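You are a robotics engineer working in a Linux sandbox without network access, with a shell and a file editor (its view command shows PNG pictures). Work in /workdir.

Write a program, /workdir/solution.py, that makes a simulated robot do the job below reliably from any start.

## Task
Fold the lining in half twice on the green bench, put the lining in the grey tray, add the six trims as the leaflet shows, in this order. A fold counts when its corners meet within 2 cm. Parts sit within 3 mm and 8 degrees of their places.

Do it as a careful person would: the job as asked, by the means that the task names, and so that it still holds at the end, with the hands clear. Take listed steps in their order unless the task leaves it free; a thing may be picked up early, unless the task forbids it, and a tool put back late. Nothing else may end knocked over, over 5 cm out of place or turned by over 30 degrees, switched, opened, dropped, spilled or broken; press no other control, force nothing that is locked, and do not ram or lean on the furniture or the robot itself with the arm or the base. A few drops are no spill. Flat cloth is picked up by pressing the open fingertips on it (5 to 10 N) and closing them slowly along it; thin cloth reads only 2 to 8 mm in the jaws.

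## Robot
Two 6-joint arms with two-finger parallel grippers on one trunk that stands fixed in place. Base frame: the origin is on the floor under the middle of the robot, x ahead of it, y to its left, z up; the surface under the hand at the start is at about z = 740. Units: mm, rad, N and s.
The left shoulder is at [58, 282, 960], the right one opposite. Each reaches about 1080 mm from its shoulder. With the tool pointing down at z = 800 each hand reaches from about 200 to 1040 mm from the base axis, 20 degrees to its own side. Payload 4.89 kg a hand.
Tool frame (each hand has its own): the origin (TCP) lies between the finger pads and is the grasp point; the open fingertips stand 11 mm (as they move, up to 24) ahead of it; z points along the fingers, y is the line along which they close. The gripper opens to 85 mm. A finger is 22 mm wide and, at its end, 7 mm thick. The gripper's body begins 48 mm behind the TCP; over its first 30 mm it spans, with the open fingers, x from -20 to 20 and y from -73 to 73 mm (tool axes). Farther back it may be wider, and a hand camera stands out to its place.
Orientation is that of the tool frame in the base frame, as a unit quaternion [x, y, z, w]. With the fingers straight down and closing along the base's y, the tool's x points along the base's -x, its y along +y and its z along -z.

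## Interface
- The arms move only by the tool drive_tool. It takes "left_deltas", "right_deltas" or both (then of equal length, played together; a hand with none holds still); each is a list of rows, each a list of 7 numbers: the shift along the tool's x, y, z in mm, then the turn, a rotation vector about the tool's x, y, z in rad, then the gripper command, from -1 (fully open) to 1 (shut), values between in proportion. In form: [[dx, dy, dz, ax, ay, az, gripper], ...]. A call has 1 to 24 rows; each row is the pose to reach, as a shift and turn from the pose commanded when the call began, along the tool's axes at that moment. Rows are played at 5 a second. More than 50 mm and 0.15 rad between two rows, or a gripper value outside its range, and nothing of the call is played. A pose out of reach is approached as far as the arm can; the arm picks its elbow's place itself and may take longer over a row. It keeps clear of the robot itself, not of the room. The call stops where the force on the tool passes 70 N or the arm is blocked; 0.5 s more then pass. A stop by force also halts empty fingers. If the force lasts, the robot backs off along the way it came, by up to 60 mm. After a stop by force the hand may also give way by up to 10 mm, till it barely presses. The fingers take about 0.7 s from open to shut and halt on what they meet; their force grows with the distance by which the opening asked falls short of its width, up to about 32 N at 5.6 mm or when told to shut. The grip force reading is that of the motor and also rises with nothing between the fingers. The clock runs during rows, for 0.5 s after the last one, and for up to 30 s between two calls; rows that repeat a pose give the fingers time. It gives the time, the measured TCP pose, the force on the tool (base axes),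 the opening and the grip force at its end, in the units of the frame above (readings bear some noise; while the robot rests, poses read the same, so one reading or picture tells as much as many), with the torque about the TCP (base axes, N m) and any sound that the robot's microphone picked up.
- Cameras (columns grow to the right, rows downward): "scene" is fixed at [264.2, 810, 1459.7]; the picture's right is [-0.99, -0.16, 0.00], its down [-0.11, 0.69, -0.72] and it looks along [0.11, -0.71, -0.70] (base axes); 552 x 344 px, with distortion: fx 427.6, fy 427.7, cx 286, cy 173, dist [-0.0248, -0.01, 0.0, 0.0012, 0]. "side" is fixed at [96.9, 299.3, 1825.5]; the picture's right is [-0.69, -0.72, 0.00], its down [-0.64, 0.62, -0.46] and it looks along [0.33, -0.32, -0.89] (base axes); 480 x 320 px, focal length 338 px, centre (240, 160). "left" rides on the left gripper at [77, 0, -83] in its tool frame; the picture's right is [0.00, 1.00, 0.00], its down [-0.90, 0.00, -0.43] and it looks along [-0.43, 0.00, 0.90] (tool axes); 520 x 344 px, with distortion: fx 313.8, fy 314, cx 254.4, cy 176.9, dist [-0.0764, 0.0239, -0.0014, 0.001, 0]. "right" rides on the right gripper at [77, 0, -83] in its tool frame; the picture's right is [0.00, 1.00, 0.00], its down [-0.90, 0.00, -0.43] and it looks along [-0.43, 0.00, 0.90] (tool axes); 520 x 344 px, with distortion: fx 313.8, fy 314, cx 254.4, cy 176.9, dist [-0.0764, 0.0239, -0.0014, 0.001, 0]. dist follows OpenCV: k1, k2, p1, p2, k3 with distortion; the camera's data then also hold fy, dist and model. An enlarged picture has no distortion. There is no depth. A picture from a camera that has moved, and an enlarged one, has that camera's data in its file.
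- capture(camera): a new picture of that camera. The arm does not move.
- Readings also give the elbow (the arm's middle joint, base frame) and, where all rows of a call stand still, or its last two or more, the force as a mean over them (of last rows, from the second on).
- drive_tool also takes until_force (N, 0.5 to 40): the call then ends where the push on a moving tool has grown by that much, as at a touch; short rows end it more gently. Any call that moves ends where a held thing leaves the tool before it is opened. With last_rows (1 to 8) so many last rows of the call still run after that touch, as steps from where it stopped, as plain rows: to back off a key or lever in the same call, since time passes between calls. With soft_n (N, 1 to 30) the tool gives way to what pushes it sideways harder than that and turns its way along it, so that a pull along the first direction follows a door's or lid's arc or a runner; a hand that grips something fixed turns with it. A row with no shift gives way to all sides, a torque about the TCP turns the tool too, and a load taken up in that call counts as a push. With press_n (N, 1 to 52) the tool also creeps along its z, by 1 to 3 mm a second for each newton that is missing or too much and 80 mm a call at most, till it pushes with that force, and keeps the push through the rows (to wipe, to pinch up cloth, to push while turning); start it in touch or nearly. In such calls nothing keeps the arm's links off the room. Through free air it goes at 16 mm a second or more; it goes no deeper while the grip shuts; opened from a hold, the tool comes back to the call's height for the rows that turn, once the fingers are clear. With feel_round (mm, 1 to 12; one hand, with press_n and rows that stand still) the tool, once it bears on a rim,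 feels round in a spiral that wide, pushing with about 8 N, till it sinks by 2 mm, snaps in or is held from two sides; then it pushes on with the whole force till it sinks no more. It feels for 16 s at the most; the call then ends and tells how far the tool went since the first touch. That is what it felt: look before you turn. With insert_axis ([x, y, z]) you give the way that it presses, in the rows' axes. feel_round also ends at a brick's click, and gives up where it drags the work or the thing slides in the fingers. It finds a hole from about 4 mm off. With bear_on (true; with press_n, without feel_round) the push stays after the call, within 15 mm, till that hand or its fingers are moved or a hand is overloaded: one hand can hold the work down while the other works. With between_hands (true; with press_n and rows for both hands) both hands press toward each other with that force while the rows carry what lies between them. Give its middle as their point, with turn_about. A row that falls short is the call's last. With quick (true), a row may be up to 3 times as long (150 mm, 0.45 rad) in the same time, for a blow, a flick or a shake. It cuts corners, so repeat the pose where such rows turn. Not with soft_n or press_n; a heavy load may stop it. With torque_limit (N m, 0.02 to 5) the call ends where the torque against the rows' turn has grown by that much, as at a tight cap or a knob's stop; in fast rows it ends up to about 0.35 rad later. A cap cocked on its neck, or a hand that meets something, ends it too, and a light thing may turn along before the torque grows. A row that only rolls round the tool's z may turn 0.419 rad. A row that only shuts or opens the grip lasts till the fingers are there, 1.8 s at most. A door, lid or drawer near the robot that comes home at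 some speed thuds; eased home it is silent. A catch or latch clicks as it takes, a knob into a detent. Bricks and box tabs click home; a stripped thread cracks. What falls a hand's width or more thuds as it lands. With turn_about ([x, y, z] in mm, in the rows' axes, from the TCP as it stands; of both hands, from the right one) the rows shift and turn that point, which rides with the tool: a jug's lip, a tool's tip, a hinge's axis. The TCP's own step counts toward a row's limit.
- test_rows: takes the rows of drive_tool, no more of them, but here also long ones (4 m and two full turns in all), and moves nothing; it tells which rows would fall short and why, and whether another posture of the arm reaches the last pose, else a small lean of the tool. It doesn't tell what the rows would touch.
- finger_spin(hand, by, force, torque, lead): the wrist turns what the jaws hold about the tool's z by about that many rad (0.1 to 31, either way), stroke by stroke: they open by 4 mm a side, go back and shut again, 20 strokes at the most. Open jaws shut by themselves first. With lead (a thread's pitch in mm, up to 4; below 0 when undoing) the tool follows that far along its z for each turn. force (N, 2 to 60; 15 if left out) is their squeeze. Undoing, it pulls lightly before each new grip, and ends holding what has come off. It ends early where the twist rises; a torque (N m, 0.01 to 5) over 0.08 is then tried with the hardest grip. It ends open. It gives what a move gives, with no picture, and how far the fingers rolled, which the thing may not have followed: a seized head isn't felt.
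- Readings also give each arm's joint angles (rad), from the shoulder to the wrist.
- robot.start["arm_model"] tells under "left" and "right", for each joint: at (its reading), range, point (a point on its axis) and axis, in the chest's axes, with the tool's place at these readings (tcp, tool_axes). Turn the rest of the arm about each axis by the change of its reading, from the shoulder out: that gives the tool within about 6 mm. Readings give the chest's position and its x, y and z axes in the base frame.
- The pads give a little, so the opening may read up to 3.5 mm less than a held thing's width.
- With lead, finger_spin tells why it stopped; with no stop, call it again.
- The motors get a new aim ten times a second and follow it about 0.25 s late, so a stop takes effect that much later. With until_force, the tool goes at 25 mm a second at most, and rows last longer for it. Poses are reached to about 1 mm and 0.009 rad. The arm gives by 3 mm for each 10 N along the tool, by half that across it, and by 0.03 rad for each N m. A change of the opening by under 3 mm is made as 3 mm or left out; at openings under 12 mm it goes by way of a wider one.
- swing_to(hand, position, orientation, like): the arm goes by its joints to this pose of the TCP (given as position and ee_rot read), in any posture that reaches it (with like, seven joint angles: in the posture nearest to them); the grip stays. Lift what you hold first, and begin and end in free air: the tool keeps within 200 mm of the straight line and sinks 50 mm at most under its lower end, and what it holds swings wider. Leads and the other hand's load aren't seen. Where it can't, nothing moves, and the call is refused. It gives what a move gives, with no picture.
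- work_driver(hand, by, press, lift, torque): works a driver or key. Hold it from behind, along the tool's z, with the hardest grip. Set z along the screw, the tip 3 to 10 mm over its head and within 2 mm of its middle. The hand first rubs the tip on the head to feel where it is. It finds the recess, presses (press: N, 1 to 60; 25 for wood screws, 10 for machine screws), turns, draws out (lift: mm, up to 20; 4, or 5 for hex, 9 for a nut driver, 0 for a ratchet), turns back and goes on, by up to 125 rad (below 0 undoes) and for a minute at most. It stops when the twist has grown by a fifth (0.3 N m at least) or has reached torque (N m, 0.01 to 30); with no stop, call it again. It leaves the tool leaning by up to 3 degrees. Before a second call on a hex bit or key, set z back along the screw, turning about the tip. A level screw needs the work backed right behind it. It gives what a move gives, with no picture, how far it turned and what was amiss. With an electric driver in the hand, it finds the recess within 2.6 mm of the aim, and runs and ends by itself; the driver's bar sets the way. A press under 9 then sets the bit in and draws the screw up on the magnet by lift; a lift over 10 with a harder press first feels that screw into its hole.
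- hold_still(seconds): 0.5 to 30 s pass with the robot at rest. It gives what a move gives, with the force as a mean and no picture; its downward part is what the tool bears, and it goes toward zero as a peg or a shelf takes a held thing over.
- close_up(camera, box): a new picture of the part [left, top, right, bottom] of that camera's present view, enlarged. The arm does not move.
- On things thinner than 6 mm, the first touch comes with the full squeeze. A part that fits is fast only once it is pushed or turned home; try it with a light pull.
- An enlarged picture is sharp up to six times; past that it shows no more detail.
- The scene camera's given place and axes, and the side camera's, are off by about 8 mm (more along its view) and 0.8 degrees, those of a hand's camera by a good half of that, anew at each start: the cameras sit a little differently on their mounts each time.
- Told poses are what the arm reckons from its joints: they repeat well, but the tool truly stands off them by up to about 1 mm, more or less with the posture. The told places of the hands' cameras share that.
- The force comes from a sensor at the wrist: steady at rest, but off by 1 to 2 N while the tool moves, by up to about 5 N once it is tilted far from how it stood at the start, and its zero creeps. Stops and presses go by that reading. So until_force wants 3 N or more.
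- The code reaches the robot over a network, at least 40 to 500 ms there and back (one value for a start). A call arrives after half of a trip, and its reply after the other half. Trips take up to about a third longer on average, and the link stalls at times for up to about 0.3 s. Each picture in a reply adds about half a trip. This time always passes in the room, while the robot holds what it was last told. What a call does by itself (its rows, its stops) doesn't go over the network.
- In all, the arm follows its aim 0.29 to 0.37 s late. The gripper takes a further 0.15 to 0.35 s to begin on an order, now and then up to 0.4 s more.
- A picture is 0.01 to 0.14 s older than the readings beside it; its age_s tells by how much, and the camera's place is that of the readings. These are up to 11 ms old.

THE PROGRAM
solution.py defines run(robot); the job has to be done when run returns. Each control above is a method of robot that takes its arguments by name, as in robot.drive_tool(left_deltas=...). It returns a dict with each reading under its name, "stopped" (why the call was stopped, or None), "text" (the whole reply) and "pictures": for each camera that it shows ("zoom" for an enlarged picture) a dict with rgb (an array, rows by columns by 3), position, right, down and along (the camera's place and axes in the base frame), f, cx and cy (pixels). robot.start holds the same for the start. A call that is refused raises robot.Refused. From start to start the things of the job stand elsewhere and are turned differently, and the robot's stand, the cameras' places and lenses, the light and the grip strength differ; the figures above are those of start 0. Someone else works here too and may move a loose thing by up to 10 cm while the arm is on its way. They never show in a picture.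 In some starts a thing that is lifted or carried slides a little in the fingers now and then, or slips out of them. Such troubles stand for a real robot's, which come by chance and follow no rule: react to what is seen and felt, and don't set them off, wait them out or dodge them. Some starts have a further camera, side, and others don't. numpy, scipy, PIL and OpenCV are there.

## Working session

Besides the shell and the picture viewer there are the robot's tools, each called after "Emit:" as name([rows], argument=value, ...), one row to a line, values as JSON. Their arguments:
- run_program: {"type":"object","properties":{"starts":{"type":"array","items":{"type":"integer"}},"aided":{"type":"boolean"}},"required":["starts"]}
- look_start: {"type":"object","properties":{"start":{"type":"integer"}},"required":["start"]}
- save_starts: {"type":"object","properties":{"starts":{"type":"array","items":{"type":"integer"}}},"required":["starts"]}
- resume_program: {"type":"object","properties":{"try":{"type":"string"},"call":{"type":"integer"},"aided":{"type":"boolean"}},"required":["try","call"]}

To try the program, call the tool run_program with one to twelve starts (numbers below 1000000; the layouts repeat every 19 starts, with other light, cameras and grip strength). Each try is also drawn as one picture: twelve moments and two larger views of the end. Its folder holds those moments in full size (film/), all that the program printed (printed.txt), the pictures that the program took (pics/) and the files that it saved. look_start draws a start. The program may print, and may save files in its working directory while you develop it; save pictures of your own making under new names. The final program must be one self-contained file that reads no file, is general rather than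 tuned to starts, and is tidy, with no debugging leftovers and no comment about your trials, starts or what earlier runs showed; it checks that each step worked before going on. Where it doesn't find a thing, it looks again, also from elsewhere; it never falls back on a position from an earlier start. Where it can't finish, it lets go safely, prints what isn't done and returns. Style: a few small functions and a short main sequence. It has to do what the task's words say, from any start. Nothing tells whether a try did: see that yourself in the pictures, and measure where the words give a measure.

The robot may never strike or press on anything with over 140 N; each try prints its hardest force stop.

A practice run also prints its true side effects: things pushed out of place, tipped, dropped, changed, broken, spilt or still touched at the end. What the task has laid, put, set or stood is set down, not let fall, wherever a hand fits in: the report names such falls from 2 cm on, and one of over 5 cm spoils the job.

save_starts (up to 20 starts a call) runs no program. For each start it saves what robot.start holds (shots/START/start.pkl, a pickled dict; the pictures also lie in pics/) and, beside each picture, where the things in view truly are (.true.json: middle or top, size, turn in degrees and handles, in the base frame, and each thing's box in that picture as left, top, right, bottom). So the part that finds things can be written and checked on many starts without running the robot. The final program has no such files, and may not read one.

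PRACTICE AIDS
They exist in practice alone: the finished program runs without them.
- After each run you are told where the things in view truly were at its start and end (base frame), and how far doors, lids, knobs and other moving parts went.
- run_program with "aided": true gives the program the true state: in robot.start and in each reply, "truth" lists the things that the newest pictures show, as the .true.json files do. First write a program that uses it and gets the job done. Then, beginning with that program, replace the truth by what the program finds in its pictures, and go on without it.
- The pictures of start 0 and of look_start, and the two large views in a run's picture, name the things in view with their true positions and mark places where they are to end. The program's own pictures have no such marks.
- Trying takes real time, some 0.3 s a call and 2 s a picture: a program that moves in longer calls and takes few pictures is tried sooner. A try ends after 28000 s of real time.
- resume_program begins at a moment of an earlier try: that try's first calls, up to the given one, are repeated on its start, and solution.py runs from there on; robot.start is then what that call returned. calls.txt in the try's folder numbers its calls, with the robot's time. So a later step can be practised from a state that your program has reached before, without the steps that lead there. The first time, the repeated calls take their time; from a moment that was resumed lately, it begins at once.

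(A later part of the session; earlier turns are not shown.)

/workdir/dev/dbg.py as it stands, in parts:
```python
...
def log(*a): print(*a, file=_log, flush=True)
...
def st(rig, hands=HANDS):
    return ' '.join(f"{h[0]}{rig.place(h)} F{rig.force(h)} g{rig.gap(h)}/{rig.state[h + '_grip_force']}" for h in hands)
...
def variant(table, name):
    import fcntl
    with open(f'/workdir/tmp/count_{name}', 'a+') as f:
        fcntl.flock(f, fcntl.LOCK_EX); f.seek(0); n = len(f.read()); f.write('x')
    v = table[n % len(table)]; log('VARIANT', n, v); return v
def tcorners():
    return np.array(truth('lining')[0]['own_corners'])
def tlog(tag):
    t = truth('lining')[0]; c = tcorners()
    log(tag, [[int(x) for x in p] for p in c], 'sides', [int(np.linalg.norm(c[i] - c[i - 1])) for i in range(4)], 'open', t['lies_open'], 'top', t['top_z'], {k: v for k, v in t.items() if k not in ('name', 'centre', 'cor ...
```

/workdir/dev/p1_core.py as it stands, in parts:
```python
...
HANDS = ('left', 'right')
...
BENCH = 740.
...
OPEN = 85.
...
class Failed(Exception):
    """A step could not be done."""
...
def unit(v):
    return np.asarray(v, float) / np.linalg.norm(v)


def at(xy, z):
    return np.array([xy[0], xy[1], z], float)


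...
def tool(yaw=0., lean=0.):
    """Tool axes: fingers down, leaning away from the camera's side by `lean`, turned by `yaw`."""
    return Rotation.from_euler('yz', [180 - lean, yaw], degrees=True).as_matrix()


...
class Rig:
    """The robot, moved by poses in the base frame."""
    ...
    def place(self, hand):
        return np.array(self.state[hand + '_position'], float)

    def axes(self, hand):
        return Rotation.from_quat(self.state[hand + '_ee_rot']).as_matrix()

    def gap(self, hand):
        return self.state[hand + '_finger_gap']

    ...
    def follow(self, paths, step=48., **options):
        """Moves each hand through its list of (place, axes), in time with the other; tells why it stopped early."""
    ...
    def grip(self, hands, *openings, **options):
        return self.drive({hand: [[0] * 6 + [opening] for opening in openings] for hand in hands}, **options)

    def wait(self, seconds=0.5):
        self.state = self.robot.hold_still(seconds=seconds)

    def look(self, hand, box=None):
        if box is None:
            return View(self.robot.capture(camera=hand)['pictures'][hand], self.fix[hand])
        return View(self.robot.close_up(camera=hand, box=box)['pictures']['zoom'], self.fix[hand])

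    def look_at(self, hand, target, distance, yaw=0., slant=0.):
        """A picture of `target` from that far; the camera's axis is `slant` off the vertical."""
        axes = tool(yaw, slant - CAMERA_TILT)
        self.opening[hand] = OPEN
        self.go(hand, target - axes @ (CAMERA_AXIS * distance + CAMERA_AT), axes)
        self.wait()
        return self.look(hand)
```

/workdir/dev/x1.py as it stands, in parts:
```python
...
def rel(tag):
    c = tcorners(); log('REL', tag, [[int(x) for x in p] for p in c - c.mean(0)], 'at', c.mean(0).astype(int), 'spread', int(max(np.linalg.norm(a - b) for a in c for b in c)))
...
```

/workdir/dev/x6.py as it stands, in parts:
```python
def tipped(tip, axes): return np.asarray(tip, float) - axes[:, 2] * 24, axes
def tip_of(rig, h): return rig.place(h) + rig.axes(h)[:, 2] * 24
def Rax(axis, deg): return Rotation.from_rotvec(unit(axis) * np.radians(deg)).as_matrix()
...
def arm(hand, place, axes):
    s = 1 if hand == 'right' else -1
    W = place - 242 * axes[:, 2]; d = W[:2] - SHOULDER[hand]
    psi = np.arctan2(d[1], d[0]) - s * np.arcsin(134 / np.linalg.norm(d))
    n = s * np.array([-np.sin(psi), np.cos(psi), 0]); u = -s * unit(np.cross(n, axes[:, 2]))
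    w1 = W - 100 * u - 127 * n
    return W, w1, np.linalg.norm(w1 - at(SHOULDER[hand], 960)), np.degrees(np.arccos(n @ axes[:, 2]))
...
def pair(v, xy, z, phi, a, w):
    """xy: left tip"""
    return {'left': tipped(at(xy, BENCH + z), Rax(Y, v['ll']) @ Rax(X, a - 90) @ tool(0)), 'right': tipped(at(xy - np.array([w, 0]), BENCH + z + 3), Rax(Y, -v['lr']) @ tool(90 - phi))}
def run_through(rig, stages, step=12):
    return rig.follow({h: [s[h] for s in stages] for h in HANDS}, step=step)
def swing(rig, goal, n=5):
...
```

```bash
cd /workdir; cat dev/x6.py dev/e32.py dev/dbg.py
```

```text
def tipped(tip, axes): return np.asarray(tip, float) - axes[:, 2] * 24, axes
def tip_of(rig, h): return rig.place(h) + rig.axes(h)[:, 2] * 24
def Rax(axis, deg): return Rotation.from_rotvec(unit(axis) * np.radians(deg)).as_matrix()
X, Y, Z = np.eye(3)
def let_go(rig, hand, back=45, op=20):
    rig.grip([hand], 8, 14, op, op, op)
    rig.follow({hand: [(rig.place(hand) - rig.axes(hand)[:, 2] * back, None)]}, step=8)
    rig.follow({hand: [(rig.place(hand) + [0, 0, 100], None)]})
def fold1n(rig, v):
    c = tcorners()[:, :2]
    across = unit(c[1] - c[0]); G = {}
    for h, n, f, s in (('left', c[1], c[2], -1), ('right', c[0], c[3], 1)):
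        d = unit(f - n); G[h] = Grasp(n + d * 155 + across * s * 13, d, yaw0=60 * s)
    rig.follow({h: [g.pose(g.xy, 300)] for h, g in G.items()})
    if not pinch2(rig, G, 42): release(rig, HANDS); raise Failed('pinch')
    way = np.array([-across[1], across[0]]); mid = (G['left'].xy + G['right'].xy) / 2
    ends = {h: g.xy + [v['xe'] - mid[0], 0] for h, g in G.items()}
    S = {h: ends[h] - way * 180 for h in G}; trail = v['trail']
    rig.follow({h: [g.pose(g.xy, 155), g.pose(S[h], 155)] for h, g in G.items()}, step=15)
    rig.wait(1.5)
    rig.follow({h: [leaned(g, S[h] + way * 9, 130, way, trail[h] * .2), leaned(g, ends[h] - way * 45, 30, way, trail[h]), leaned(g, ends[h], v['h1'] + trail[h] / 8, way, trail[h])] for h, g in G.items()}, step=15)
    rig.look('right'); tlog('DOWN')
def swap(rig, v):
    M = tip_of(rig, 'left'); A = rig.axes('left'); yaw = half_turn(heading(A[:, 1]) - 90, 90)
    rig.grip(HANDS, 8, 14, 24, 24, 24)
    rig.follow({h: [(rig.place(h) - rig.axes(h)[:, 2] * 45, None)] for h in HANDS}, step=8)
    rig.opening['right'] = v['op1']
    rig.follow({h: [(rig.place(h) + [0, 0, 100], None)] for h in HANDS})
    rig.look_at('left', np.array([400., -30, 745]), 300, yaw=-90, slant=50); tlog('F1')
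    rig.follow({'right': [tipped(at(M, BENCH + 80), tool(yaw)), tipped(at(M, BENCH + 30), tool(yaw))]})
    rig.follow({'right': [tipped(at(M, BENCH + v['h2']), tool(yaw))]}, step=8)
    rig.look('left')
    rig.grip(['right'], *np.linspace(v['op1'], 0, 8)[1:], 0, 0, 0); rig.look('left'); tlog('REGRASP'); log(st(rig))
def arm(hand, place, axes):
    s = 1 if hand == 'right' else -1
    W = place - 242 * axes[:, 2]; d = W[:2] - SHOULDER[hand]
    psi = np.arctan2(d[1], d[0]) - s * np.arcsin(134 / np.linalg.norm(d))
    n = s * np.array([-np.sin(psi), np.cos(psi), 0]); u = -s * unit(np.cross(n, axes[:, 2]))
    w1 = W - 100 * u - 127 * n
    return W, w1, np.linalg.norm(w1 - at(SHOULDER[hand], 960)), np.degrees(np.arccos(n @ axes[:, 2]))
def ramp_grasp(rig, v):
    M = tip_of(rig, 'right'); k = v['h'] / 105
    rig.opening['left'] = v['op']
    rig.follow({'left': [(np.array([480., 110, 920]), Rax(X, -35) @ tool(0))]})
    rig.follow({'right': [tipped([M[0] + 30 * k * k * j * j, M[1] - 30 * k * k * j * j, BENCH + v['h'] * j], Rax(Y, -25 * j) @ tool(90)) for j in (.5, 1)]}, step=10)
    rig.wait(); rig.look('left'); c = tcorners(); P = (c[1] + c[2]) / 2; M = tip_of(rig, 'right') + [0, 13, 0]
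    e = unit(P - M); inward = unit(np.cross(e, Z)); n = np.cross(e, inward); b = np.radians(v['beta'])
    z = inward * np.cos(b) + n * np.sin(b); A = np.array([-e, np.cross(z, -e), z]).T
    tip = P - e * v['s'] + z * v['depth'] + n * v['sag']
    up = A[:, 1] * np.sign(A[2, 1]); low = tip[2] - (v['op'] / 2 + 7) * up[2] - 11 * abs(e[2]) - BENCH
    if low < 2: tip = tip + up * (2 - low) / up[2]
    log('P', P, 'M', M, 'e', e, 'z', z, 'low', low, arm('left', *tipped(tip, A)))
    slide = unit(inward + z * v.get('mix', 0))
    rig.follow({'left': [tipped(tip - slide * 35 + Z * 50, A), tipped(tip - slide * 35, A)]}, step=20); rig.look('left')
    rig.follow({'left': [tipped(tip, A)]}, step=6); rig.look('left'); rig.look('right')
    rig.grip(['left'], *np.linspace(v['op'], 0, 6)[1:], 0, 0, 0)
    rig.look('left'); c = tcorners(); tip = tip_of(rig, 'left')
    log('HELD', (c[1] - tip) @ A, (c[2] - tip) @ A, st(rig))
    h = ((c[1] + c[2]) / 2 - tip) @ A
    return abs(h[0]), v['depth'], np.linalg.norm(tip - tip_of(rig, 'right'))
def pair(v, xy, z, phi, a, w):
    """xy: left tip"""
    return {'left': tipped(at(xy, BENCH + z), Rax(Y, v['ll']) @ Rax(X, a - 90) @ tool(0)), 'right': tipped(at(xy - np.array([w, 0]), BENCH + z + 3), Rax(Y, -v['lr']) @ tool(90 - phi))}
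def run_through(rig, stages, step=12):
    return rig.follow({h: [s[h] for s in stages] for h in HANDS}, step=step)
def swing(rig, goal, n=5):
    A0 = {h: rig.axes(h) for h in HANDS}; t0 = {h: tip_of(rig, h) for h in HANDS}
    t1 = {h: goal[h][0] + goal[h][1][:, 2] * 24 for h in HANDS}
    e0, e1 = t0['left'] - t0['right'], t1['left'] - t1['right']; out = []
    for k in np.linspace(0, 1, n + 1)[1:]:
        r = t0['right'] + (t1['right'] - t0['right']) * k
        e = unit(e0 + (e1 - e0) * k) * (np.linalg.norm(e0) * (1 - k) + np.linalg.norm(e1) * k)
        mix = lambda a, b: a @ Rotation.from_rotvec(Rotation.from_matrix(a.T @ b).as_rotvec() * k).as_matrix()
        out.append({'left': tipped(r + e, mix(A0['left'], goal['left'][1])), 'right': tipped(r, mix(A0['right'], goal['right'][1]))})
    return out
def fold_over(rig, v, held):
    s, depth, w = held; w = min(w, 140 - s + 4); c = tcorners(); x = (c[0, 0] + c[3, 0]) / 2 - s
    P = lambda xy, z, phi, a: pair(v, np.array(xy), z, phi, a, w)
    run_through(rig, swing(rig, P([x, -70], 105, 55, 60)))
    rig.look('left'); tlog('LEVEL')
    run_through(rig, [P([x, v['ye'] + 170], 150, 70, 75), P([x, v['ye'] + 150], 185, 85, 88)])
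    rig.wait(1); rig.look('left'); tlog('DRAG')
    c = tcorners(); Q = (c[0] + c[3])[:2] / 2; T = Q + [-s, depth]
    run_through(rig, [P(T + [0, 135], 140, 100, 95), P(T + [0, 70], 100, 135, 105), P(T + [0, 15], 45, 170, v['a1']), P(T, v['h3'], 180, v['a1'])])
    rig.look('right'); rig.look('left'); rel('DOWN'); log(st(rig))
    rig.grip(HANDS, 8, 14, 20, 20, 20)
    rig.follow({h: [(rig.place(h) - rig.axes(h)[:, 2] * 20 + d, None), (rig.place(h) - rig.axes(h)[:, 2] * 45 + d * 2, None)] for h, d in (('left', -Y * 8), ('right', -X * 5))}, step=6)
    rig.follow({h: [(rig.place(h) + [0, 0, 100], None)] for h in HANDS})
    rig.follow({'right': [(np.array([400., -450, 1050]), tool())]})
    rig.look_at('left', at(Q + [-75, 75], BENCH), 280); rel('FOLD2'); tlog('end')
B = dict(h=95, op=28, beta=42, s=38, depth=22, sag=0, ll=10, lr=25, ye=-200, a1=115, h3=14)
TABLE = [B, dict(B, h=115, s=32)]
def run(robot):
    rig = Rig(robot); rig.opening.update(left=OPEN, right=0)
    v = variant(TABLE, 'e32')
    fold_over(rig, v, ramp_grasp(rig, v))


import pickle, time, functools, os
np.set_printoptions(precision=1, suppress=True, linewidth=200)
_log = open('log.txt', 'a'); _t0 = time.time(); _n = [0]; _calls = [0]; _rig = [None]
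def log(*a): print(*a, file=_log, flush=True)
def truth(name, state=None):
    return [t for t in (state or _last[0]).get('truth') or [] if t['name'] == name]
_last = [{}]
def st(rig, hands=HANDS):
    return ' '.join(f"{h[0]}{rig.place(h)} F{rig.force(h)} g{rig.gap(h)}/{rig.state[h + '_grip_force']}" for h in hands)
class _Robot:
    def __init__(s, r): s._r = r; s.start = _last[0] = r.start; s.Refused = r.Refused
    def __getattr__(s, k):
        def f(**kw):
            _calls[0] += 1
            r = getattr(s._r, k)(**kw)
            if r.get('truth'): _last[0] = r
            if k in ('capture', 'close_up'):
                _n[0] += 1
                cam = kw['camera']
                pickle.dump({'r': r, 'fix': _rig[0].fix.get(cam) if _rig[0] else None, 'hand': cam}, open(f's{_n[0]:03d}_{cam[0]}.pkl', 'wb'))
                cv2.imwrite(f's{_n[0]:03d}_{cam[0]}.png', next(iter(r['pictures'].values()))['rgb'][:, :, ::-1])
            elif k != 'test_rows':
                extra = [l for l in r['text'].split('\n') if not any(w in l for w in ('_position', '_ee_rot', '_force', '_torque', '_gap', 'joint', 'elbow', 'chest', 'clock', 'mean force', 'stops so far', 'hardest press'))]
                extra = [l[:260] for l in extra + [l for l in r['text'].split('\n') if 'short' in l or 'reach' in l or 'other arm' in l] if 'stopped in' not in l]
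                if r.get('stopped') or extra: log(f"    !call {_calls[0]} {k} {[(a, b) for a, b in kw.items() if 'deltas' not in a]} stopped={str(r.get('stopped'))[:75]} {extra}")
            return r
        return f
_init = Rig.__init__
def _rinit(s, robot):
    _init(s, _Robot(robot)); _rig[0] = s
Rig.__init__ = _rinit
def _short(a):
    if isinstance(a, (Rig, Bench)): return ''
    if isinstance(a, Corner): return f'C{a.place} d{a.doubt:.1f}'
    if isinstance(a, Lining):
        t = truth('lining')
        return f"L area {a.area / 9e4:.2f} c{a.centre} {[_short(c) for c in a.corners()[:4]]}" + (f" TRUE {[[int(x) for x in c] for c in t[0]['own_corners']]} open {t[0]['lies_open']}" if t else '')
    if isinstance(a, dict): return str({k: _short(v) for k, v in a.items()})
    if isinstance(a, (tuple, list)): return '(' + ' '.join(_short(v) for v in a) + ')'
    if isinstance(a, np.ndarray) and a.size > 6: return ''
    if isinstance(a, float): return f'{a:.1f}'
    if hasattr(a, '__dict__'): return type(a).__name__ + str({k: _short(v) for k, v in a.__dict__.items() if isinstance(v, (float, int, str, np.ndarray)) and np.size(v) < 7})
    return str(a)
def trace(*names, state=()):
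    for name in names + tuple(state):
        def wrap(f, name=name):
            def g(*a, **k):
                c = _calls[0]
                try: r = f(*a, **k)
                except Failed as e: log(f'{name} FAILED {e}'); raise
                rig = _rig[0]
                log(f"[{c}-{_calls[0]} s{_n[0]} t{rig.state['clock']:.0f} r{time.time() - _t0:.0f}] {name} {' '.join(_short(x) for x in a)} {_short(k) if k else ''} -> {_short(r) if r is not None else ''}", st(rig) if name in state else '')
                return r
            return g
        if name in globals(): globals()[name] = wrap(globals()[name])
def keep(rig, bench, **more):
    pickle.dump(dict(fix=rig.fix, bench=bench.__dict__, **more), open('keep.pkl', 'wb'))
def restore(rig, run):
    import glob
    k = pickle.load(open(glob.glob(f'/workdir/runs/{run}/keep.pkl')[0], 'rb'))
    rig.fix = k['fix']; b = Bench.__new__(Bench); b.__dict__.update(k['bench'])
    for h in HANDS: rig.opening[h] = 0. if rig.state[h + '_grip_force'] > 8 else rig.gap(h)
    return b
def variant(table, name):
    import fcntl
    with open(f'/workdir/tmp/count_{name}', 'a+') as f:
        fcntl.flock(f, fcntl.LOCK_EX); f.seek(0); n = len(f.read()); f.write('x')
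    v = table[n % len(table)]; log('VARIANT', n, v); return v
def tcorners():
    return np.array(truth('lining')[0]['own_corners'])
def tlog(tag):
    t = truth('lining')[0]; c = tcorners()
    log(tag, [[int(x) for x in p] for p in c], 'sides', [int(np.linalg.norm(c[i] - c[i - 1])) for i in range(4)], 'open', t['lies_open'], 'top', t['top_z'], {k: v for k, v in t.items() if k not in ('name', 'centre', 'corners', 'top_z', 'own_corners', 'lies_open', 'box')})
```

View /workdir/start0/pics/000_scene.png

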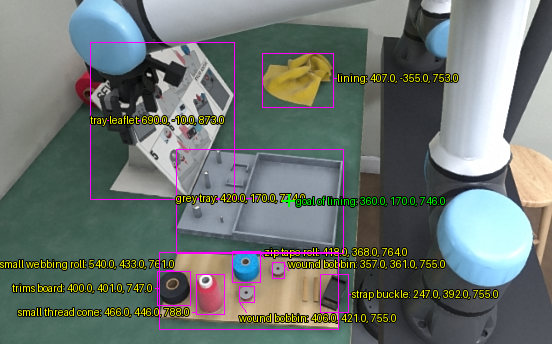

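```bash
cd /workdir; ls runs | tail -8; cat runs/047*/log.txt; cat tmp/all.py; python3 tmp/all.py 'runs/047*' 3; cat shots/0/pics/*scene*.true.json | head -150 | tr -d ' \n' | cut -c1-3500
```

```text
040_start152
041_start152
042_start152
043_start152
044_start152
045_start152
046_start152
047_start152
VARIANT 0 {'h': 95, 'op': 28, 'beta': 42, 's': 38, 'depth': 22, 'sag': 0, 'll': 10, 'lr': 25, 'ye': -200, 'a1': 115, 'h3': 14}
P [486.  -11.5 741. ] M [393.9 -39.5 834.8] e [ 0.7  0.2 -0.7] z [-0.2 -0.8 -0.5] low -1.8713211879835399 (array([521.3, 183.7, 888.3]), array([450.7, 328.8, 898.2]), np.float64(405.97209218448074), np.float64(28.78367902141026))
HELD [-34.4  11.9 -15.3] [-34.    7.2 -15.8] l[465.4 -18.7 775.7] F[-6.2  5.5 42.6] g0.0/28.9 r[383.1 -52.5 856.8] F[ 0.2  1.8 -0.2] g2.1/35.9
LEVEL [[508, -310, 741], [438, -5, 741], [440, -6, 741], [509, -307, 743]] sides [3, 312, 2, 308] open 0.42 top 863.0 {}
DRAG [[452, -223, 741], [439, -10, 802], [437, -14, 805], [453, -221, 743]] sides [3, 221, 5, 216] open 0.28 top 945.0 {}
    !call 17 drive_tool [] stopped=None ["right hand out of reach, approached as far as the arm can: row 22 (row 22: the arm would meet the robot's body; short by 10.0 mm and 0.052 rad)", "right hand out of reach, approached as far as the arm can: row 22 (row 22: the arm would meet the robot's body; short by 10.0 mm and 0.052 rad)"]
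REL DOWN [[8, -42, -1], [5, 31, -1], [-22, 51, 1], [9, -39, 1]] at [ 443 -178  742] spread 98
l[ 423.7 -200.3  796.1] F[ 0.1 -0.9  0.9] g0.0/29.5 r[ 310.2 -184.3  807.9] F[0.4 2.1 0.5] g2.1/36.2
    !call 21 drive_tool [] stopped=None ["right hand out of reach, approached as far as the arm can: row 2 (row 2: the arm would meet the robot's body; short by 6.0 mm and 0.0 rad)", "right hand out of reach, approached as far as the arm can: row 2 (row 2: the arm would meet the robot's body; short by 6.0 mm and 0.0 rad)"]
    !call 23 drive_tool [] stopped=stopped in row 6 (left hand): the force on the tool passed its limit at 95  []
REL FOLD2 [[8, -43, -1], [5, 32, -1], [-22, 51, 1], [9, -40, 1]] at [ 443 -178  742] spread 98
end [[451, -221, 741], [448, -146, 741], [421, -127, 743], [452, -218, 743]] sides [3, 75, 33, 96] open 0.3 top 761.0 {}
import cv2,glob,numpy as np,sys
# all.py 'glob' ncols [idx,...] : the pictures of one run
d=sorted(glob.glob('/workdir/runs/'+sys.argv[1]))[-1]; n=int(sys.argv[2]); f=sorted(glob.glob(d+'/s[0-9]*.png'))
if len(sys.argv)>3: f=[f[int(i)] for i in sys.argv[3].split(',') if int(i)<len(f)]
W=min(1400//n,520);H=W*344//520; ims=[]
for x in f:
    im=cv2.resize(cv2.imread(x),(W,H),interpolation=cv2.INTER_AREA); cv2.putText(im,x.split('/')[-1][:-4],(3,12),0,.4,(0,255,255)); ims.append(im)
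while len(ims)%n: ims.append(np.zeros((H,W,3),np.uint8))
cv2.imwrite('/workdir/tmp/a.png',np.vstack([np.hstack(ims[i:i+n]) for i in range(0,len(ims),n)]))
{"time_s":0.0,"things":[{"name":"lining","centre":[407.0,-355.0,753.0],"corners":[[323.0,-423.0,741.0],[522.0,-417.0,741.0],[513.0,-279.0,741.0],[361.0,-203.0,741.0]],"top_z":790.0,"own_corners":[[380.0,-401.0,741.0],[317.0,-346.0,741.0],[361.0,-203.0,741.0],[522.0,-417.0,741.0]],"lies_open":0.38,"box":[262,53,333,107]},{"name":"greenbench","top":[620.0,125.0,740.0],"size":[1690.0,800.0],"yaw":90.0},{"name":"greytray","top":[360.0,170.0,746.0],"size":[236.0,196.0],"yaw":-90.0},{"name":"smallwebbingroll","centre":[540.0,433.0,761.0],"size":[56.0,56.0,25.0],"yaw":-9.0,"tilt":0,"foot_top_z":[749.0,774.0],"box":[157,271,190,305]},{"name":"smallthreadcone","centre":[466.0,446.0,788.0],"size":[47.0,47.0,78.0],"yaw":-84.0,"tilt":0,"foot_top_z":[749.0,827.0],"box":[196,274,224,314]},{"name":"ziptaperoll","centre":[418.0,368.0,764.0],"size":[50.0,50.0,30.0],"yaw":-84.0,"tilt":0,"foot_top_z":[749.0,779.0],"box":[232,251,260,282]},{"name":"woundbobbin","centre":[406.0,421.0,755.0],"size":[26.0,24.0,12.0],"yaw":35.0,"tilt":0,"foot_top_z":[749.0,760.0],"box":[239,286,254,302]},{"name":"woundbobbin","centre":[357.0,361.0,755.0],"size":[26.0,24.0,12.0],"yaw":-50.0,"tilt":0,"foot_top_z":[749.0,760.0],"box":[272,262,284,278]},{"name":"strapbuckle","centre":[247.0,392.0,755.0],"size":[64.0,33.0,12.0],"yaw":75.0,"tilt":0,"foot_top_z":[749.0,761.0],"box":[320,274,348,312]},{"name":"trayleaflet","centre":[690.0,-10.0,873.0],"size":[420.0,193.0,265.0],"yaw":-90.0,"tilt":0,"foot_top_z":[740.0,1005.0],"box":[90,42,234,199]},{"name":"greytray","centre":[420.0,170.0,774.0],"size":[250.0,330.0,68.0],"yaw":-90.0,"tilt":0,"foot_top_z":[740.0,808.0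],"box":[176,149,343,253]},{"name":"trimsboard","centre":[400.0,401.0,747.0],"size":[140.0,320.0,15.0],"yaw":-84.0,"tilt":0,"foot_top_z":[740.0,755.0],"box":[159,252,338,329]},{"name":"rollofpouchcloth","centre":[854.0,-400.0,782.0],"size":[96.0,608.0,84.0],"yaw":-180.0,"tilt":0,"foot_top_z":[740.0,824.0]}]}Traceback (most recent call last):
  File "/workdir/tmp/all.py", line 3, in <module>
    d=sorted(glob.glob('/workdir/runs/'+sys.argv[1]))[-1]; n=int(sys.argv[2]); f=sorted(glob.glob(d+'/s[0-9]*.png'))
      ~~~~~~~~~~~~~~~~~~~~~~~~~~~~~~~~~~~~~~~~~~~~~~~^^^^
IndexError: list index out of range
```

View /workdir/tmp/a.png

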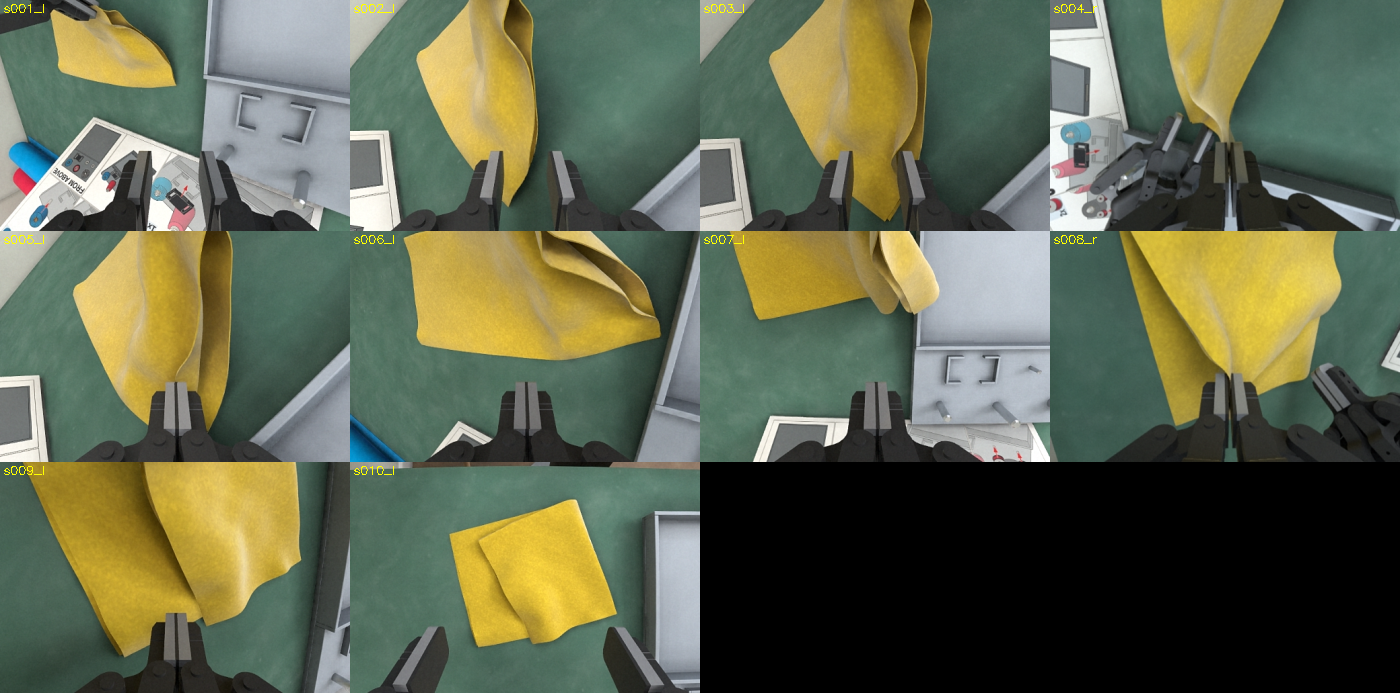

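```bash
cd /workdir; cat dev/e31.py; cat runs/046*/log.txt; python3 tmp/all.py '046*' 3; cat dev/mk; sed -n 1,80p dev/p3_spread.py
```

```text
TABLE = [dict(xe=370, trail=dict(left=0, right=10), h1=8, op1=44, h2=5)]
def run(robot):
    rig = Rig(robot); rig.opening.update({h: rig.gap(h) for h in HANDS})
    v = variant(TABLE, 'e31')
    fold1n(rig, v); swap(rig, v)
    M = tip_of(rig, 'right')
    for dx, dy, z, lean in ((5, -8, 50, 20), (15, -18, 80, 25), (30, -30, 105, 25), (45, -45, 125, 25)):
        rig.follow({'right': [tipped([M[0] + dx, M[1] + dy, BENCH + z], Rax(Y, -lean) @ tool(90))]}, step=10)
        rig.wait(); rig.look('left'); tlog(f'{tip_of(rig, "right")}')
VARIANT 0 {'xe': 370, 'trail': {'left': 0, 'right': 10}, 'h1': 8, 'op1': 44, 'h2': 5}
[1-5 s0 t80 r112] pinch2  {'left': "Grasp{'xy': '[402.  -27.4]', 'close': '[1. 0.]', 'shift': '0.0', 'low': '[ -0.   0. -25.]'}", 'right': "Grasp{'xy': '[ 403. -310.]', 'close': '[1. 0.]', 'shift': '0.0', 'low': '[  0.  -0. -25.]'}"} 42  -> True l[403.4 -28.6 765.3] F[-2.3  2.3 13.9] g2.1/35.8 r[ 402.4 -309.7  765.4] F[ 1.5 -0.2  6. ] g2.1/13.9
DOWN [[507, -325, 741], [506, -14, 741], [508, -10, 741], [509, -323, 743]] sides [3, 311, 4, 313] open 0.5 top 764.0 {}
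F1 [[507, -325, 741], [506, -14, 741], [508, -10, 741], [509, -323, 743]] sides [3, 311, 4, 313] open 0.52 top 754.0 {}
REGRASP [[507, -325, 741], [506, -14, 741], [508, -10, 741], [509, -323, 743]] sides [3, 311, 4, 313] open 0.51 top 757.0 {}
l[401.   94.3 894.5] F[-0.3 -0.4  0.3] g85.2/0.0 r[369.6 -27.8 769.3] F[0.  0.2 0.5] g2.1/35.4
[374.5 -35.8 789.9] [[507, -325, 741], [501, -13, 741], [503, -9, 741], [509, -323, 743]] sides [3, 312, 4, 314] open 0.48 top 800.0 {}
[384.6 -46.  819.6] [[507, -324, 741], [490, -12, 741], [492, -8, 741], [509, -322, 743]] sides [3, 312, 4, 314] open 0.45 top 830.0 {}
[400.2 -57.9 845.1] [[507, -324, 741], [475, -13, 741], [480, -10, 741], [509, -322, 743]] sides [3, 312, 5, 313] open 0.42 top 855.0 {}
[414.  -72.7 864.7] [[507, -324, 741], [454, -24, 741], [455, -23, 741], [509, -322, 743]] sides [3, 304, 1, 303] open 0.38 top 875.0 {}
#!/bin/bash
cd /workdir; f=""; for n in "$@"; do f="$f dev/$n.py"; rm -f tmp/count_$n; done; cat dev/p[0-9]_*.py dev/dbg.py $f > solution.py; python3 -m py_compile solution.py; date


# ---------------------------------------------------------------- the survey

PARK = {'left': np.array([450., 380., TRAVEL]), 'right': np.array([450., -420., TRAVEL])}
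SURVEY = [([480, -60, BENCH], 540, 0, 0), ([630, -40, 800], 450, 0, 10), ([600, 40, 800], 420, 60, 30),
          ([630, -40, 800], 380, 0, 45), ([600, -100, 800], 420, -60, 30), ([520, 80, 780], 430, 0, 25)]


def park(rig, *hands):
    """Straight up, then out of the way."""
    rig.follow({hand: [(at(rig.place(hand), max(rig.place(hand)[2], TRAVEL)), None), (PARK[hand], tool())]
                for hand in hands})


class Bench:
    """Where the bench is bare (or under the lining), and the site on it for folding."""

    def __init__(self, views):
        plans = [view.plan(MAP_ORIGIN, MAP_SIZE, BENCH, 4.) for view in views]
        bare = np.any([ndimage.binary_opening(is_bench(plan) | is_lining(plan)) for plan in plans], 0)
        bare = ndimage.binary_fill_holes(largest(ndimage.binary_closing(bare, iterations=2)))
        self.clearance = 4 * ndimage.distance_transform_edt(bare)
        for depth in range(360, 300, -8):
            fits = np.argwhere(ndimage.minimum_filter(bare, (depth // 4, 100), mode='constant')) * 4 + MAP_ORIGIN
            fits = fits[(fits[:, 1] > -450) & (fits[:, 1] < 0)]
            if len(fits):
                self.site = fits[fits[:, 1] > fits[:, 1].max() - 10].mean(0)
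                return
        raise Failed('there is no room on the bench to spread the lining')

    def room(self, xy):
        return ndimage.map_coordinates(self.clearance, (np.reshape(xy, (-1, 2)) - MAP_ORIGIN).T / 4, order=1)


def survey(rig):
    """Finds how each hand's camera really sits, from its pictures of the leaflet and the tray."""
    park(rig, *HANDS)
    views = []
    for hand in HANDS:
        pictures = []
        for shift in (0, -80, 80):
            pictures += [rig.look_at(hand, np.add(target, [0, shift, 0]), *how).picture for target, *how in SURVEY]
            fix = mount_error(pictures)
            if fix is not None:
                break
        else:
            raise Failed(f'the {hand} camera could not be calibrated')
        rig.fix[hand] = fix
        views += [View(picture, fix) for picture in pictures]
        if hand == 'right':
            views += [rig.look_at(hand, at([x, -500], BENCH), 540) for x in (620, 470)]
        else:
            park(rig, hand)
    return Bench(views)


# ---------------------------------------------------------------- handling cloth

PINCH = 55.             # opening of the fingers as they are pressed on the cloth
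SHUT_ON_BENCH = BENCH + 25


def lean_out(hand, place, yaw):
    """Tool axes that keep the wrist off the robot where the place is near the hand's shoulder."""
    out = np.asarray(place[:2]) - SHOULDER[hand]
    short = np.interp(place[2], [850, 1090], [295, 180]) - np.linalg.norm(out)
    tilt = np.arcsin(np.clip(short / 242, 0, 0.6))
    return Rotation.from_rotvec(tilt * unit([-out[1], out[0], 0])).as_matrix() @ tool(yaw)


def reaches(hand, xy):
    return 285 < np.linalg.norm(xy - SHOULDER[hand]) < REACH


def find_lining(rig, guess):
    """Looks from above until the whole lining is in the middle of the picture."""
    for hand in HANDS:
        if rig.place(hand)[2] < TRAVEL - 5:
            rig.go(hand, at(rig.place(hand), TRAVEL))
```

View /workdir/tmp/a.png

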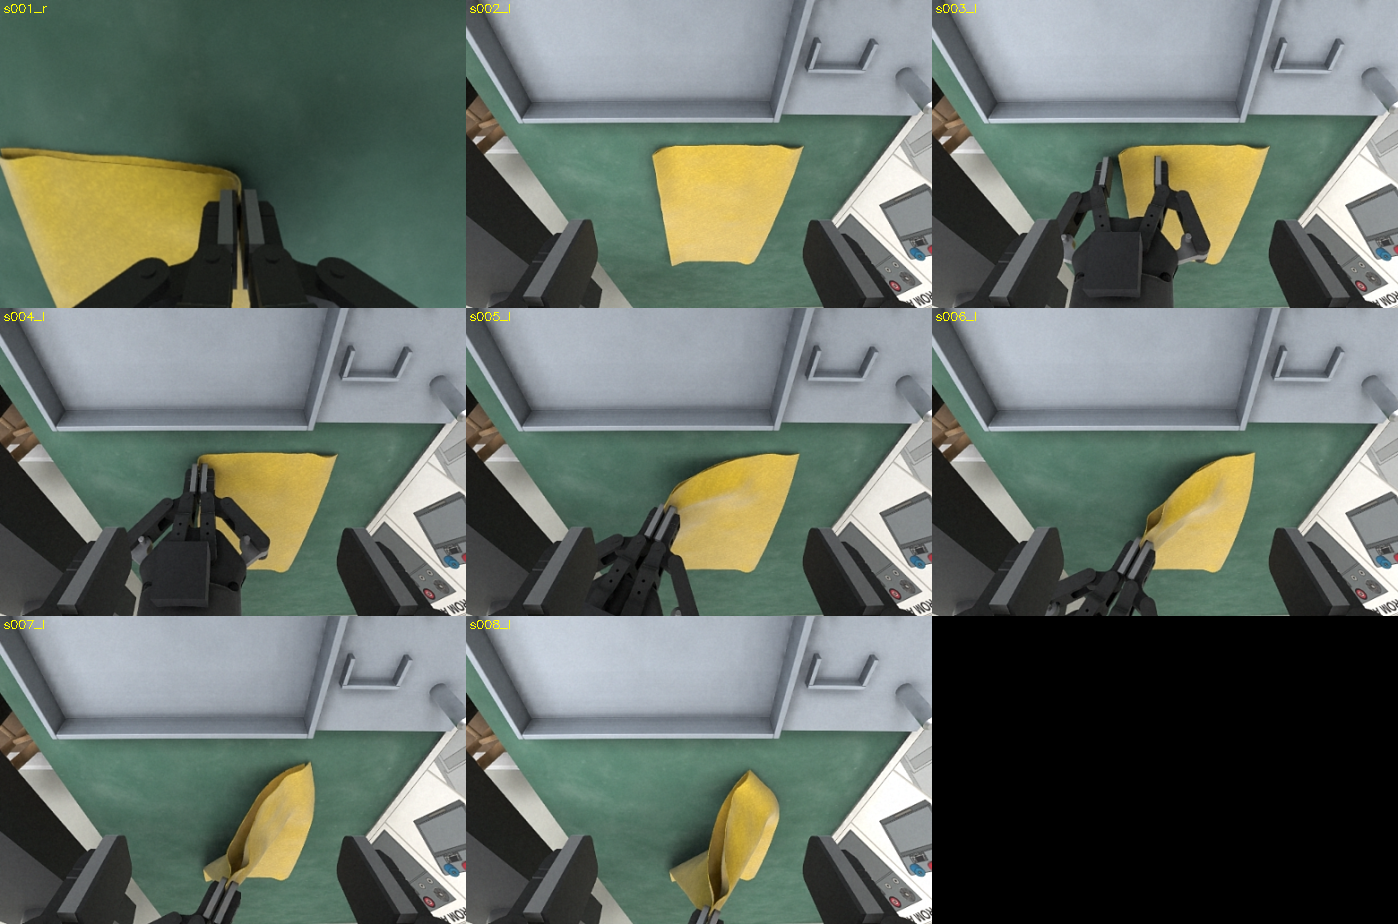

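```bash
cd /workdir; cat > dev/x7.py <<'EOF'
def must(stop):
    if stop: raise Failed(stop)
def sheet_grasp(rig, v):
    M = tip_of(rig, 'right'); dx, dy, h = v['lift']
    rig.opening['left'] = v['op']
    must(rig.follow({'left': [(np.array([470., 90, 930]), tool(90, -50))]}))
    must(rig.follow({'right': [tipped([M[0] + dx * j * j, M[1] + dy * j * j, BENCH + h * j], Rax(Y, -20 * j) @ Rax(X, 25 * j) @ tool(90)) for j in (.33, .66, 1)]}, step=10))
    rig.wait(); rig.look('left'); c = tcorners(); P = (c[1] + c[2]) / 2; M = tip_of(rig, 'right') + [0, 13, 0]
    e = unit(P - M); t = np.radians(v['tilt'])
    z = np.array([0, -np.sin(t), -np.cos(t)]); x = -unit(e - z * (e @ z)); A = np.array([x, np.cross(z, x), z]).T
    tip = P - e * v['s'] + z * v['depth']
    low = tip[2] - (v['op'] / 2 + 7) * abs(A[2, 1]) - 11 * abs(x[2]) - BENCH
    if low < 2: tip = tip - e * (2 - low) / -e[2]
    log('P', P, 'M', M, 'e', e, 'z', z, 'low', low, arm('left', *tipped(tip, A)))
    must(rig.follow({'left': [tipped(tip - z * 50 + Z * 40, A), tipped(tip - z * 40, A)]}, step=20)); rig.look('left')
    must(rig.follow({'left': [tipped(tip, A)]}, step=6)); rig.look('left')
    rig.grip(['left'], *np.linspace(v['op'], 0, 10)[1:], 0, 0, 0)
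    rig.look('left'); c = tcorners(); tip = tip_of(rig, 'left')
    log('HELD', (c[1] - tip) @ A, (c[2] - tip) @ A, st(rig))
    if rig.gap('left') < 0.8: raise Failed('empty')
    h = ((c[1] + c[2]) / 2 - tip) @ A
    return abs(h[0]), v['depth'], np.linalg.norm(tip - tip_of(rig, 'right'))
def fold_over2(rig, v, held):
    s, depth, w = held; w = v.get('w') or min(w, 140 - s + 4); c = tcorners(); x = (c[0, 0] + c[3, 0]) / 2 - s
    log('s', s, 'w', w, held)
    P = lambda xy, z, phi, a, lr=v['lr']: pair(dict(v, lr=lr), np.array(xy), z, phi, a, w)
    must(run_through(rig, swing(rig, P([x, -70], 105, 55, 60))))
    rig.look('left'); rig.look('right'); tlog('LEVEL')
    must(run_through(rig, [P([x, v['ye'] + 170], 150, 70, 75), P([x, v['ye'] + 150], 185, 85, 88)]))
    rig.wait(1); rig.look('left'); tlog('DRAG')
    c = tcorners(); Q = (c[0] + c[3])[:2] / 2; T = Q + [-s, depth]
    must(run_through(rig, [P(T + [0, 135], 140, 100, 95), P(T + [0, 70], 100, 135, 105), P(T + [0, 15], 45, 170, v['a1'], 15), P(T, v['h3'], 180, v['a1'], 15)]))
    rig.look('right'); rig.look('left'); rel('DOWN'); log(st(rig))
    rig.grip(HANDS, 8, 14, 20, 20, 20)
    must(rig.follow({h: [(rig.place(h) - rig.axes(h)[:, 2] * 20 + d, None), (rig.place(h) - rig.axes(h)[:, 2] * 45 + d * 2, None)] for h, d in (('left', -Y * 8), ('right', -X * 5))}, step=6))
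    must(rig.follow({h: [(rig.place(h) + [0, 0, 100], None)] for h in HANDS}))
    must(rig.follow({'right': [(np.array([400., -480, 1050]), tool())]}))
    must(rig.follow({'left': [(np.array([450., -120, 1000]), tool())]}))
    rig.look_at('left', at(Q + [-75, 75], BENCH), 280); rel('FOLD2'); tlog('end')
EOF
cat > dev/e33.py <<'EOF'
B = dict(lift=(50, -55, 120), op=56, tilt=58, s=32, depth=20, ll=12, lr=22, ye=-180, a1=120, h3=14)
TABLE = [B, dict(B, lift=(60, -70, 112)), dict(B, lift=(35, -45, 120))]
def run(robot):
    rig = Rig(robot); rig.opening.update(left=OPEN, right=0)
    v = variant(TABLE, 'e33')
    try: fold_over2(rig, v, sheet_grasp(rig, v))
    except Failed as e: log('FAILED', e, st(rig))
EOF
dev/mk x1 x2 x3 x6 x7 e33
```

```text
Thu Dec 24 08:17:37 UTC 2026
```

Emit:
resume_program(try="046_start152", call=43, aided=true)

```text
start 152: the program ran to its end; ended at 126 s after 11 calls; force stops 0; side effects: lining is still touched; picture: runs/048_start152/film.png
truly, at the start (base frame, mm): lining middle [407.0, -355.0, 753.0], its own corners [[380.0, -401.0, 741.0], [317.0, -346.0, 741.0], [361.0, -203.0, 741.0], [522.0, -417.0, 741.0]], 38% lying open; green bench top [620.0, 125.0, 740.0], turned 90.0 degrees; grey tray top [360.0, 170.0, 746.0], turned -90.0 degrees; small webbing roll middle [540.0, 433.0, 761.0], turned -9.0 degrees; small thread cone middle [466.0, 446.0, 788.0], turned -84.0 degrees; zip tape roll middle [418.0, 368.0, 764.0], turned -84.0 degrees; wound bobbin middle [406.0, 421.0, 755.0], turned 35.0 degrees; wound bobbin middle [357.0, 361.0, 755.0], turned -50.0 degrees; strap buckle middle [247.0, 392.0, 755.0], turned 75.0 degrees; tray leaflet middle [690.0, -10.0, 873.0], turned -90.0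 degrees; trims board middle [400.0, 401.0, 747.0], turned -84.0 degrees; grey tray middle [420.0, 170.0, 774.0], turned -90.0 degrees
truly, at the end (base frame, mm): lining middle [442.0, -176.0, 761.0], its own corners [[507.0, -325.0, 741.0], [488.0, -14.0, 750.0], [487.0, -13.0, 754.0], [509.0, -323.0, 743.0]], 39% lying open; green bench top [620.0, 125.0, 740.0], turned 90.0 degrees; grey tray top [360.0, 170.0, 746.0], turned -90.0 degrees; small webbing roll middle [540.0, 433.0, 761.0], turned -9.0 degrees; small thread cone middle [466.0, 446.0, 788.0], turned -84.0 degrees; zip tape roll middle [418.0, 368.0, 764.0], turned -84.0 degrees; wound bobbin middle [406.0, 421.0, 755.0], turned 35.0 degrees; wound bobbin middle [357.0, 361.0, 755.0], turned -50.0 degrees; strap buckle middle [247.0, 392.0, 755.0], turned 75.0 degrees; grey tray middle [420.0, 170.0, 774.0], turned -90.0 degrees; tray leaflet middle [690.0, -10.0, 873.0], turned -90.0 degrees; trims board middle [400.0, 401.0, 747.0], turned -84.0 degrees
```

```bash
cd /workdir; cat runs/048*/log.txt; python3 tmp/all.py '048*' 4
```

```text
VARIANT 0 {'lift': (50, -55, 120), 'op': 56, 'tilt': 58, 's': 32, 'depth': 20, 'll': 12, 'lr': 22, 'ye': -180, 'a1': 120, 'h3': 14}
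    !call 1 drive_tool [] stopped=None ['left hand out of reach, approached as far as the arm can: row 14 (row 14: joint 6 at its end (1 is at the shoulder); short by 3.0 mm and 0.105 rad)']
P [487.5 -13.5 752. ] M [419.3 -69.8 859.4] e [ 0.5  0.4 -0.8] z [ 0.  -0.8 -0.5] low 3.3948931789830112 (array([471.8, 182.2, 907.1]), array([410.8, 327.6, 871.7]), np.float64(373.3787611247858), np.float64(34.500188448640756))
    !call 5 drive_tool [] stopped=None ['left hand out of reach, approached as far as the arm can: row 1 (row 1: joint 6 at its end (1 is at the shoulder); short by 6.0 mm and 0.122 rad)']
    !call 7 drive_tool [] stopped=None ['left hand out of reach, approached as far as the arm can: row 1 (row 1: joint 6 at its end (1 is at the shoulder); short by 4.0 mm and 0.052 rad)']
    !call 8 drive_tool [] stopped=None ['left hand out of reach, approached as far as the arm can: row 1 (row 1: joint 6 at its end (1 is at the shoulder); short by 4.0 mm and 0.052 rad)']
HELD [-88.1   2.1 148. ] [-85.1   1.6 145.1] l[440.9  85.6 912. ] F[ 0.3  0.2 -1. ] g0.0/26.9 r[411.8 -93.  879.8] F[-0.4  1.3  0.4] g2.1/35.6
FAILED empty l[440.9  85.6 912. ] F[ 0.3  0.2 -1. ] g0.0/26.9 r[411.8 -93.  879.8] F[-0.4  1.3  0.4] g2.1/35.6
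```

View /workdir/tmp/a.png

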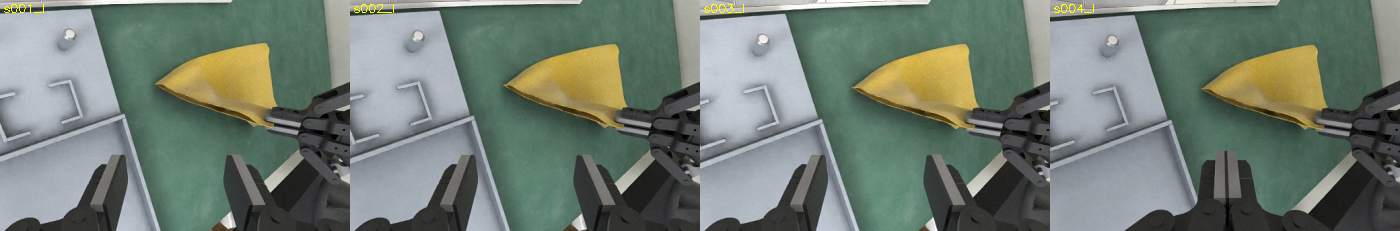

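```bash
cd /workdir; python3 - <<'EOF'
s=open('dev/x7.py').read()
s=s.replace("[(np.array([470., 90, 930]), tool(90, -50))]","[(np.array([470., 90, 930]), Rax(X, -35) @ tool(0)), (np.array([470., 90, 930]), tool(90, -50))]")
open('dev/x7.py','w').write(s)
EOF
dev/mk x1 x2 x3 x6 x7 e33
```

```text
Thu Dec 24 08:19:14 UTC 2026
```

Emit:
resume_program(try="046_start152", call=43, aided=true)

```text
start 152: the program ran to its end; ended at 167 s after 27 calls; force stops 0; side effects: none; picture: runs/049_start152/film.png
truly, at the start (base frame, mm): lining middle [407.0, -355.0, 753.0], its own corners [[380.0, -401.0, 741.0], [317.0, -346.0, 741.0], [361.0, -203.0, 741.0], [522.0, -417.0, 741.0]], 38% lying open; green bench top [620.0, 125.0, 740.0], turned 90.0 degrees; grey tray top [360.0, 170.0, 746.0], turned -90.0 degrees; small webbing roll middle [540.0, 433.0, 761.0], turned -9.0 degrees; small thread cone middle [466.0, 446.0, 788.0], turned -84.0 degrees; zip tape roll middle [418.0, 368.0, 764.0], turned -84.0 degrees; wound bobbin middle [406.0, 421.0, 755.0], turned 35.0 degrees; wound bobbin middle [357.0, 361.0, 755.0], turned -50.0 degrees; strap buckle middle [247.0, 392.0, 755.0], turned 75.0 degrees; tray leaflet middle [690.0, -10.0, 873.0], turned -90.0 degrees; trims board middle [400.0, 401.0, 747.0], turned -84.0 degrees; grey tray middle [420.0, 170.0, 774.0], turned -90.0 degrees
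truly, at the end (base frame, mm): lining middle [417.0, -130.0, 744.0], its own corners [[500.0, -186.0, 741.0], [505.0, -189.0, 751.0], [499.0, -200.0, 743.0], [504.0, -182.0, 741.0]], 25% lying open; green bench top [620.0, 125.0, 740.0], turned 90.0 degrees; grey tray top [360.0, 170.0, 746.0], turned -90.0 degrees; small webbing roll middle [540.0, 433.0, 761.0], turned -9.0 degrees; small thread cone middle [466.0, 446.0, 788.0], turned -84.0 degrees; zip tape roll middle [418.0, 368.0, 764.0], turned -84.0 degrees; wound bobbin middle [406.0, 421.0, 755.0], turned 35.0 degrees; wound bobbin middle [357.0, 361.0, 755.0], turned -50.0 degrees; strap buckle middle [247.0, 392.0, 755.0], turned 75.0 degrees; tray leaflet middle [690.0, -10.0, 873.0], turned -90.0 degrees; grey tray middle [420.0, 170.0, 774.0], turned -90.0 degrees
```

```bash
cd /workdir; cat runs/049*/log.txt; python3 tmp/all.py '049*' 4
```

```text
VARIANT 0 {'lift': (50, -55, 120), 'op': 56, 'tilt': 58, 's': 32, 'depth': 20, 'll': 12, 'lr': 22, 'ye': -180, 'a1': 120, 'h3': 14}
P [488.  -14.  752.5] M [419.  -69.7 859.7] e [ 0.5  0.4 -0.8] z [ 0.  -0.8 -0.5] low 3.7092781747622894 (array([472.1, 181.8, 907.5]), array([411.3, 327.3, 872.1]), np.float64(373.782999632882), np.float64(34.51257486540881))
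HELD [-33.6   0.3 -15.5] [-30.6  -6.  -21.4] l[472.6 -23.3 779.3] F[ 0.8  0.1 -0.6] g2.1/35.6 r[411.5 -92.8 880.1] F[-0.6  1.7  0. ] g2.1/35.9
s 32.13125307145571 w 111.86874692854428 (np.float64(32.13125307145571), 20, np.float64(114.20031909716766))
LEVEL [[509, -308, 741], [509, -56, 848], [508, -61, 858], [510, -305, 743]] sides [3, 273, 11, 269] open 0.41 top 871.0 {}
DRAG [[500, -186, 741], [511, -25, 934], [508, -32, 941], [501, -183, 743]] sides [3, 251, 10, 249] open 0.28 top 955.0 {}
REL DOWN [[0, -8, -15], [-2, 15, 16], [0, -1, 13], [2, -5, -14]] at [ 500 -176  756] spread 39
l[ 473.6 -176.4  775.1] F[-11.   -1.2   0.3] g2.1/35.7 r[ 350.3 -164.   781.5] F[10.9  1.2  2.1] g2.1/36.4
REL FOLD2 [[-2, 3, -3], [3, 0, 7], [-3, -10, -1], [2, 7, -3]] at [ 502 -189  744] spread 18
end [[500, -186, 741], [505, -189, 751], [499, -200, 743], [504, -182, 741]] sides [5, 11, 14, 18] open 0.25 top 763.0 {}
```

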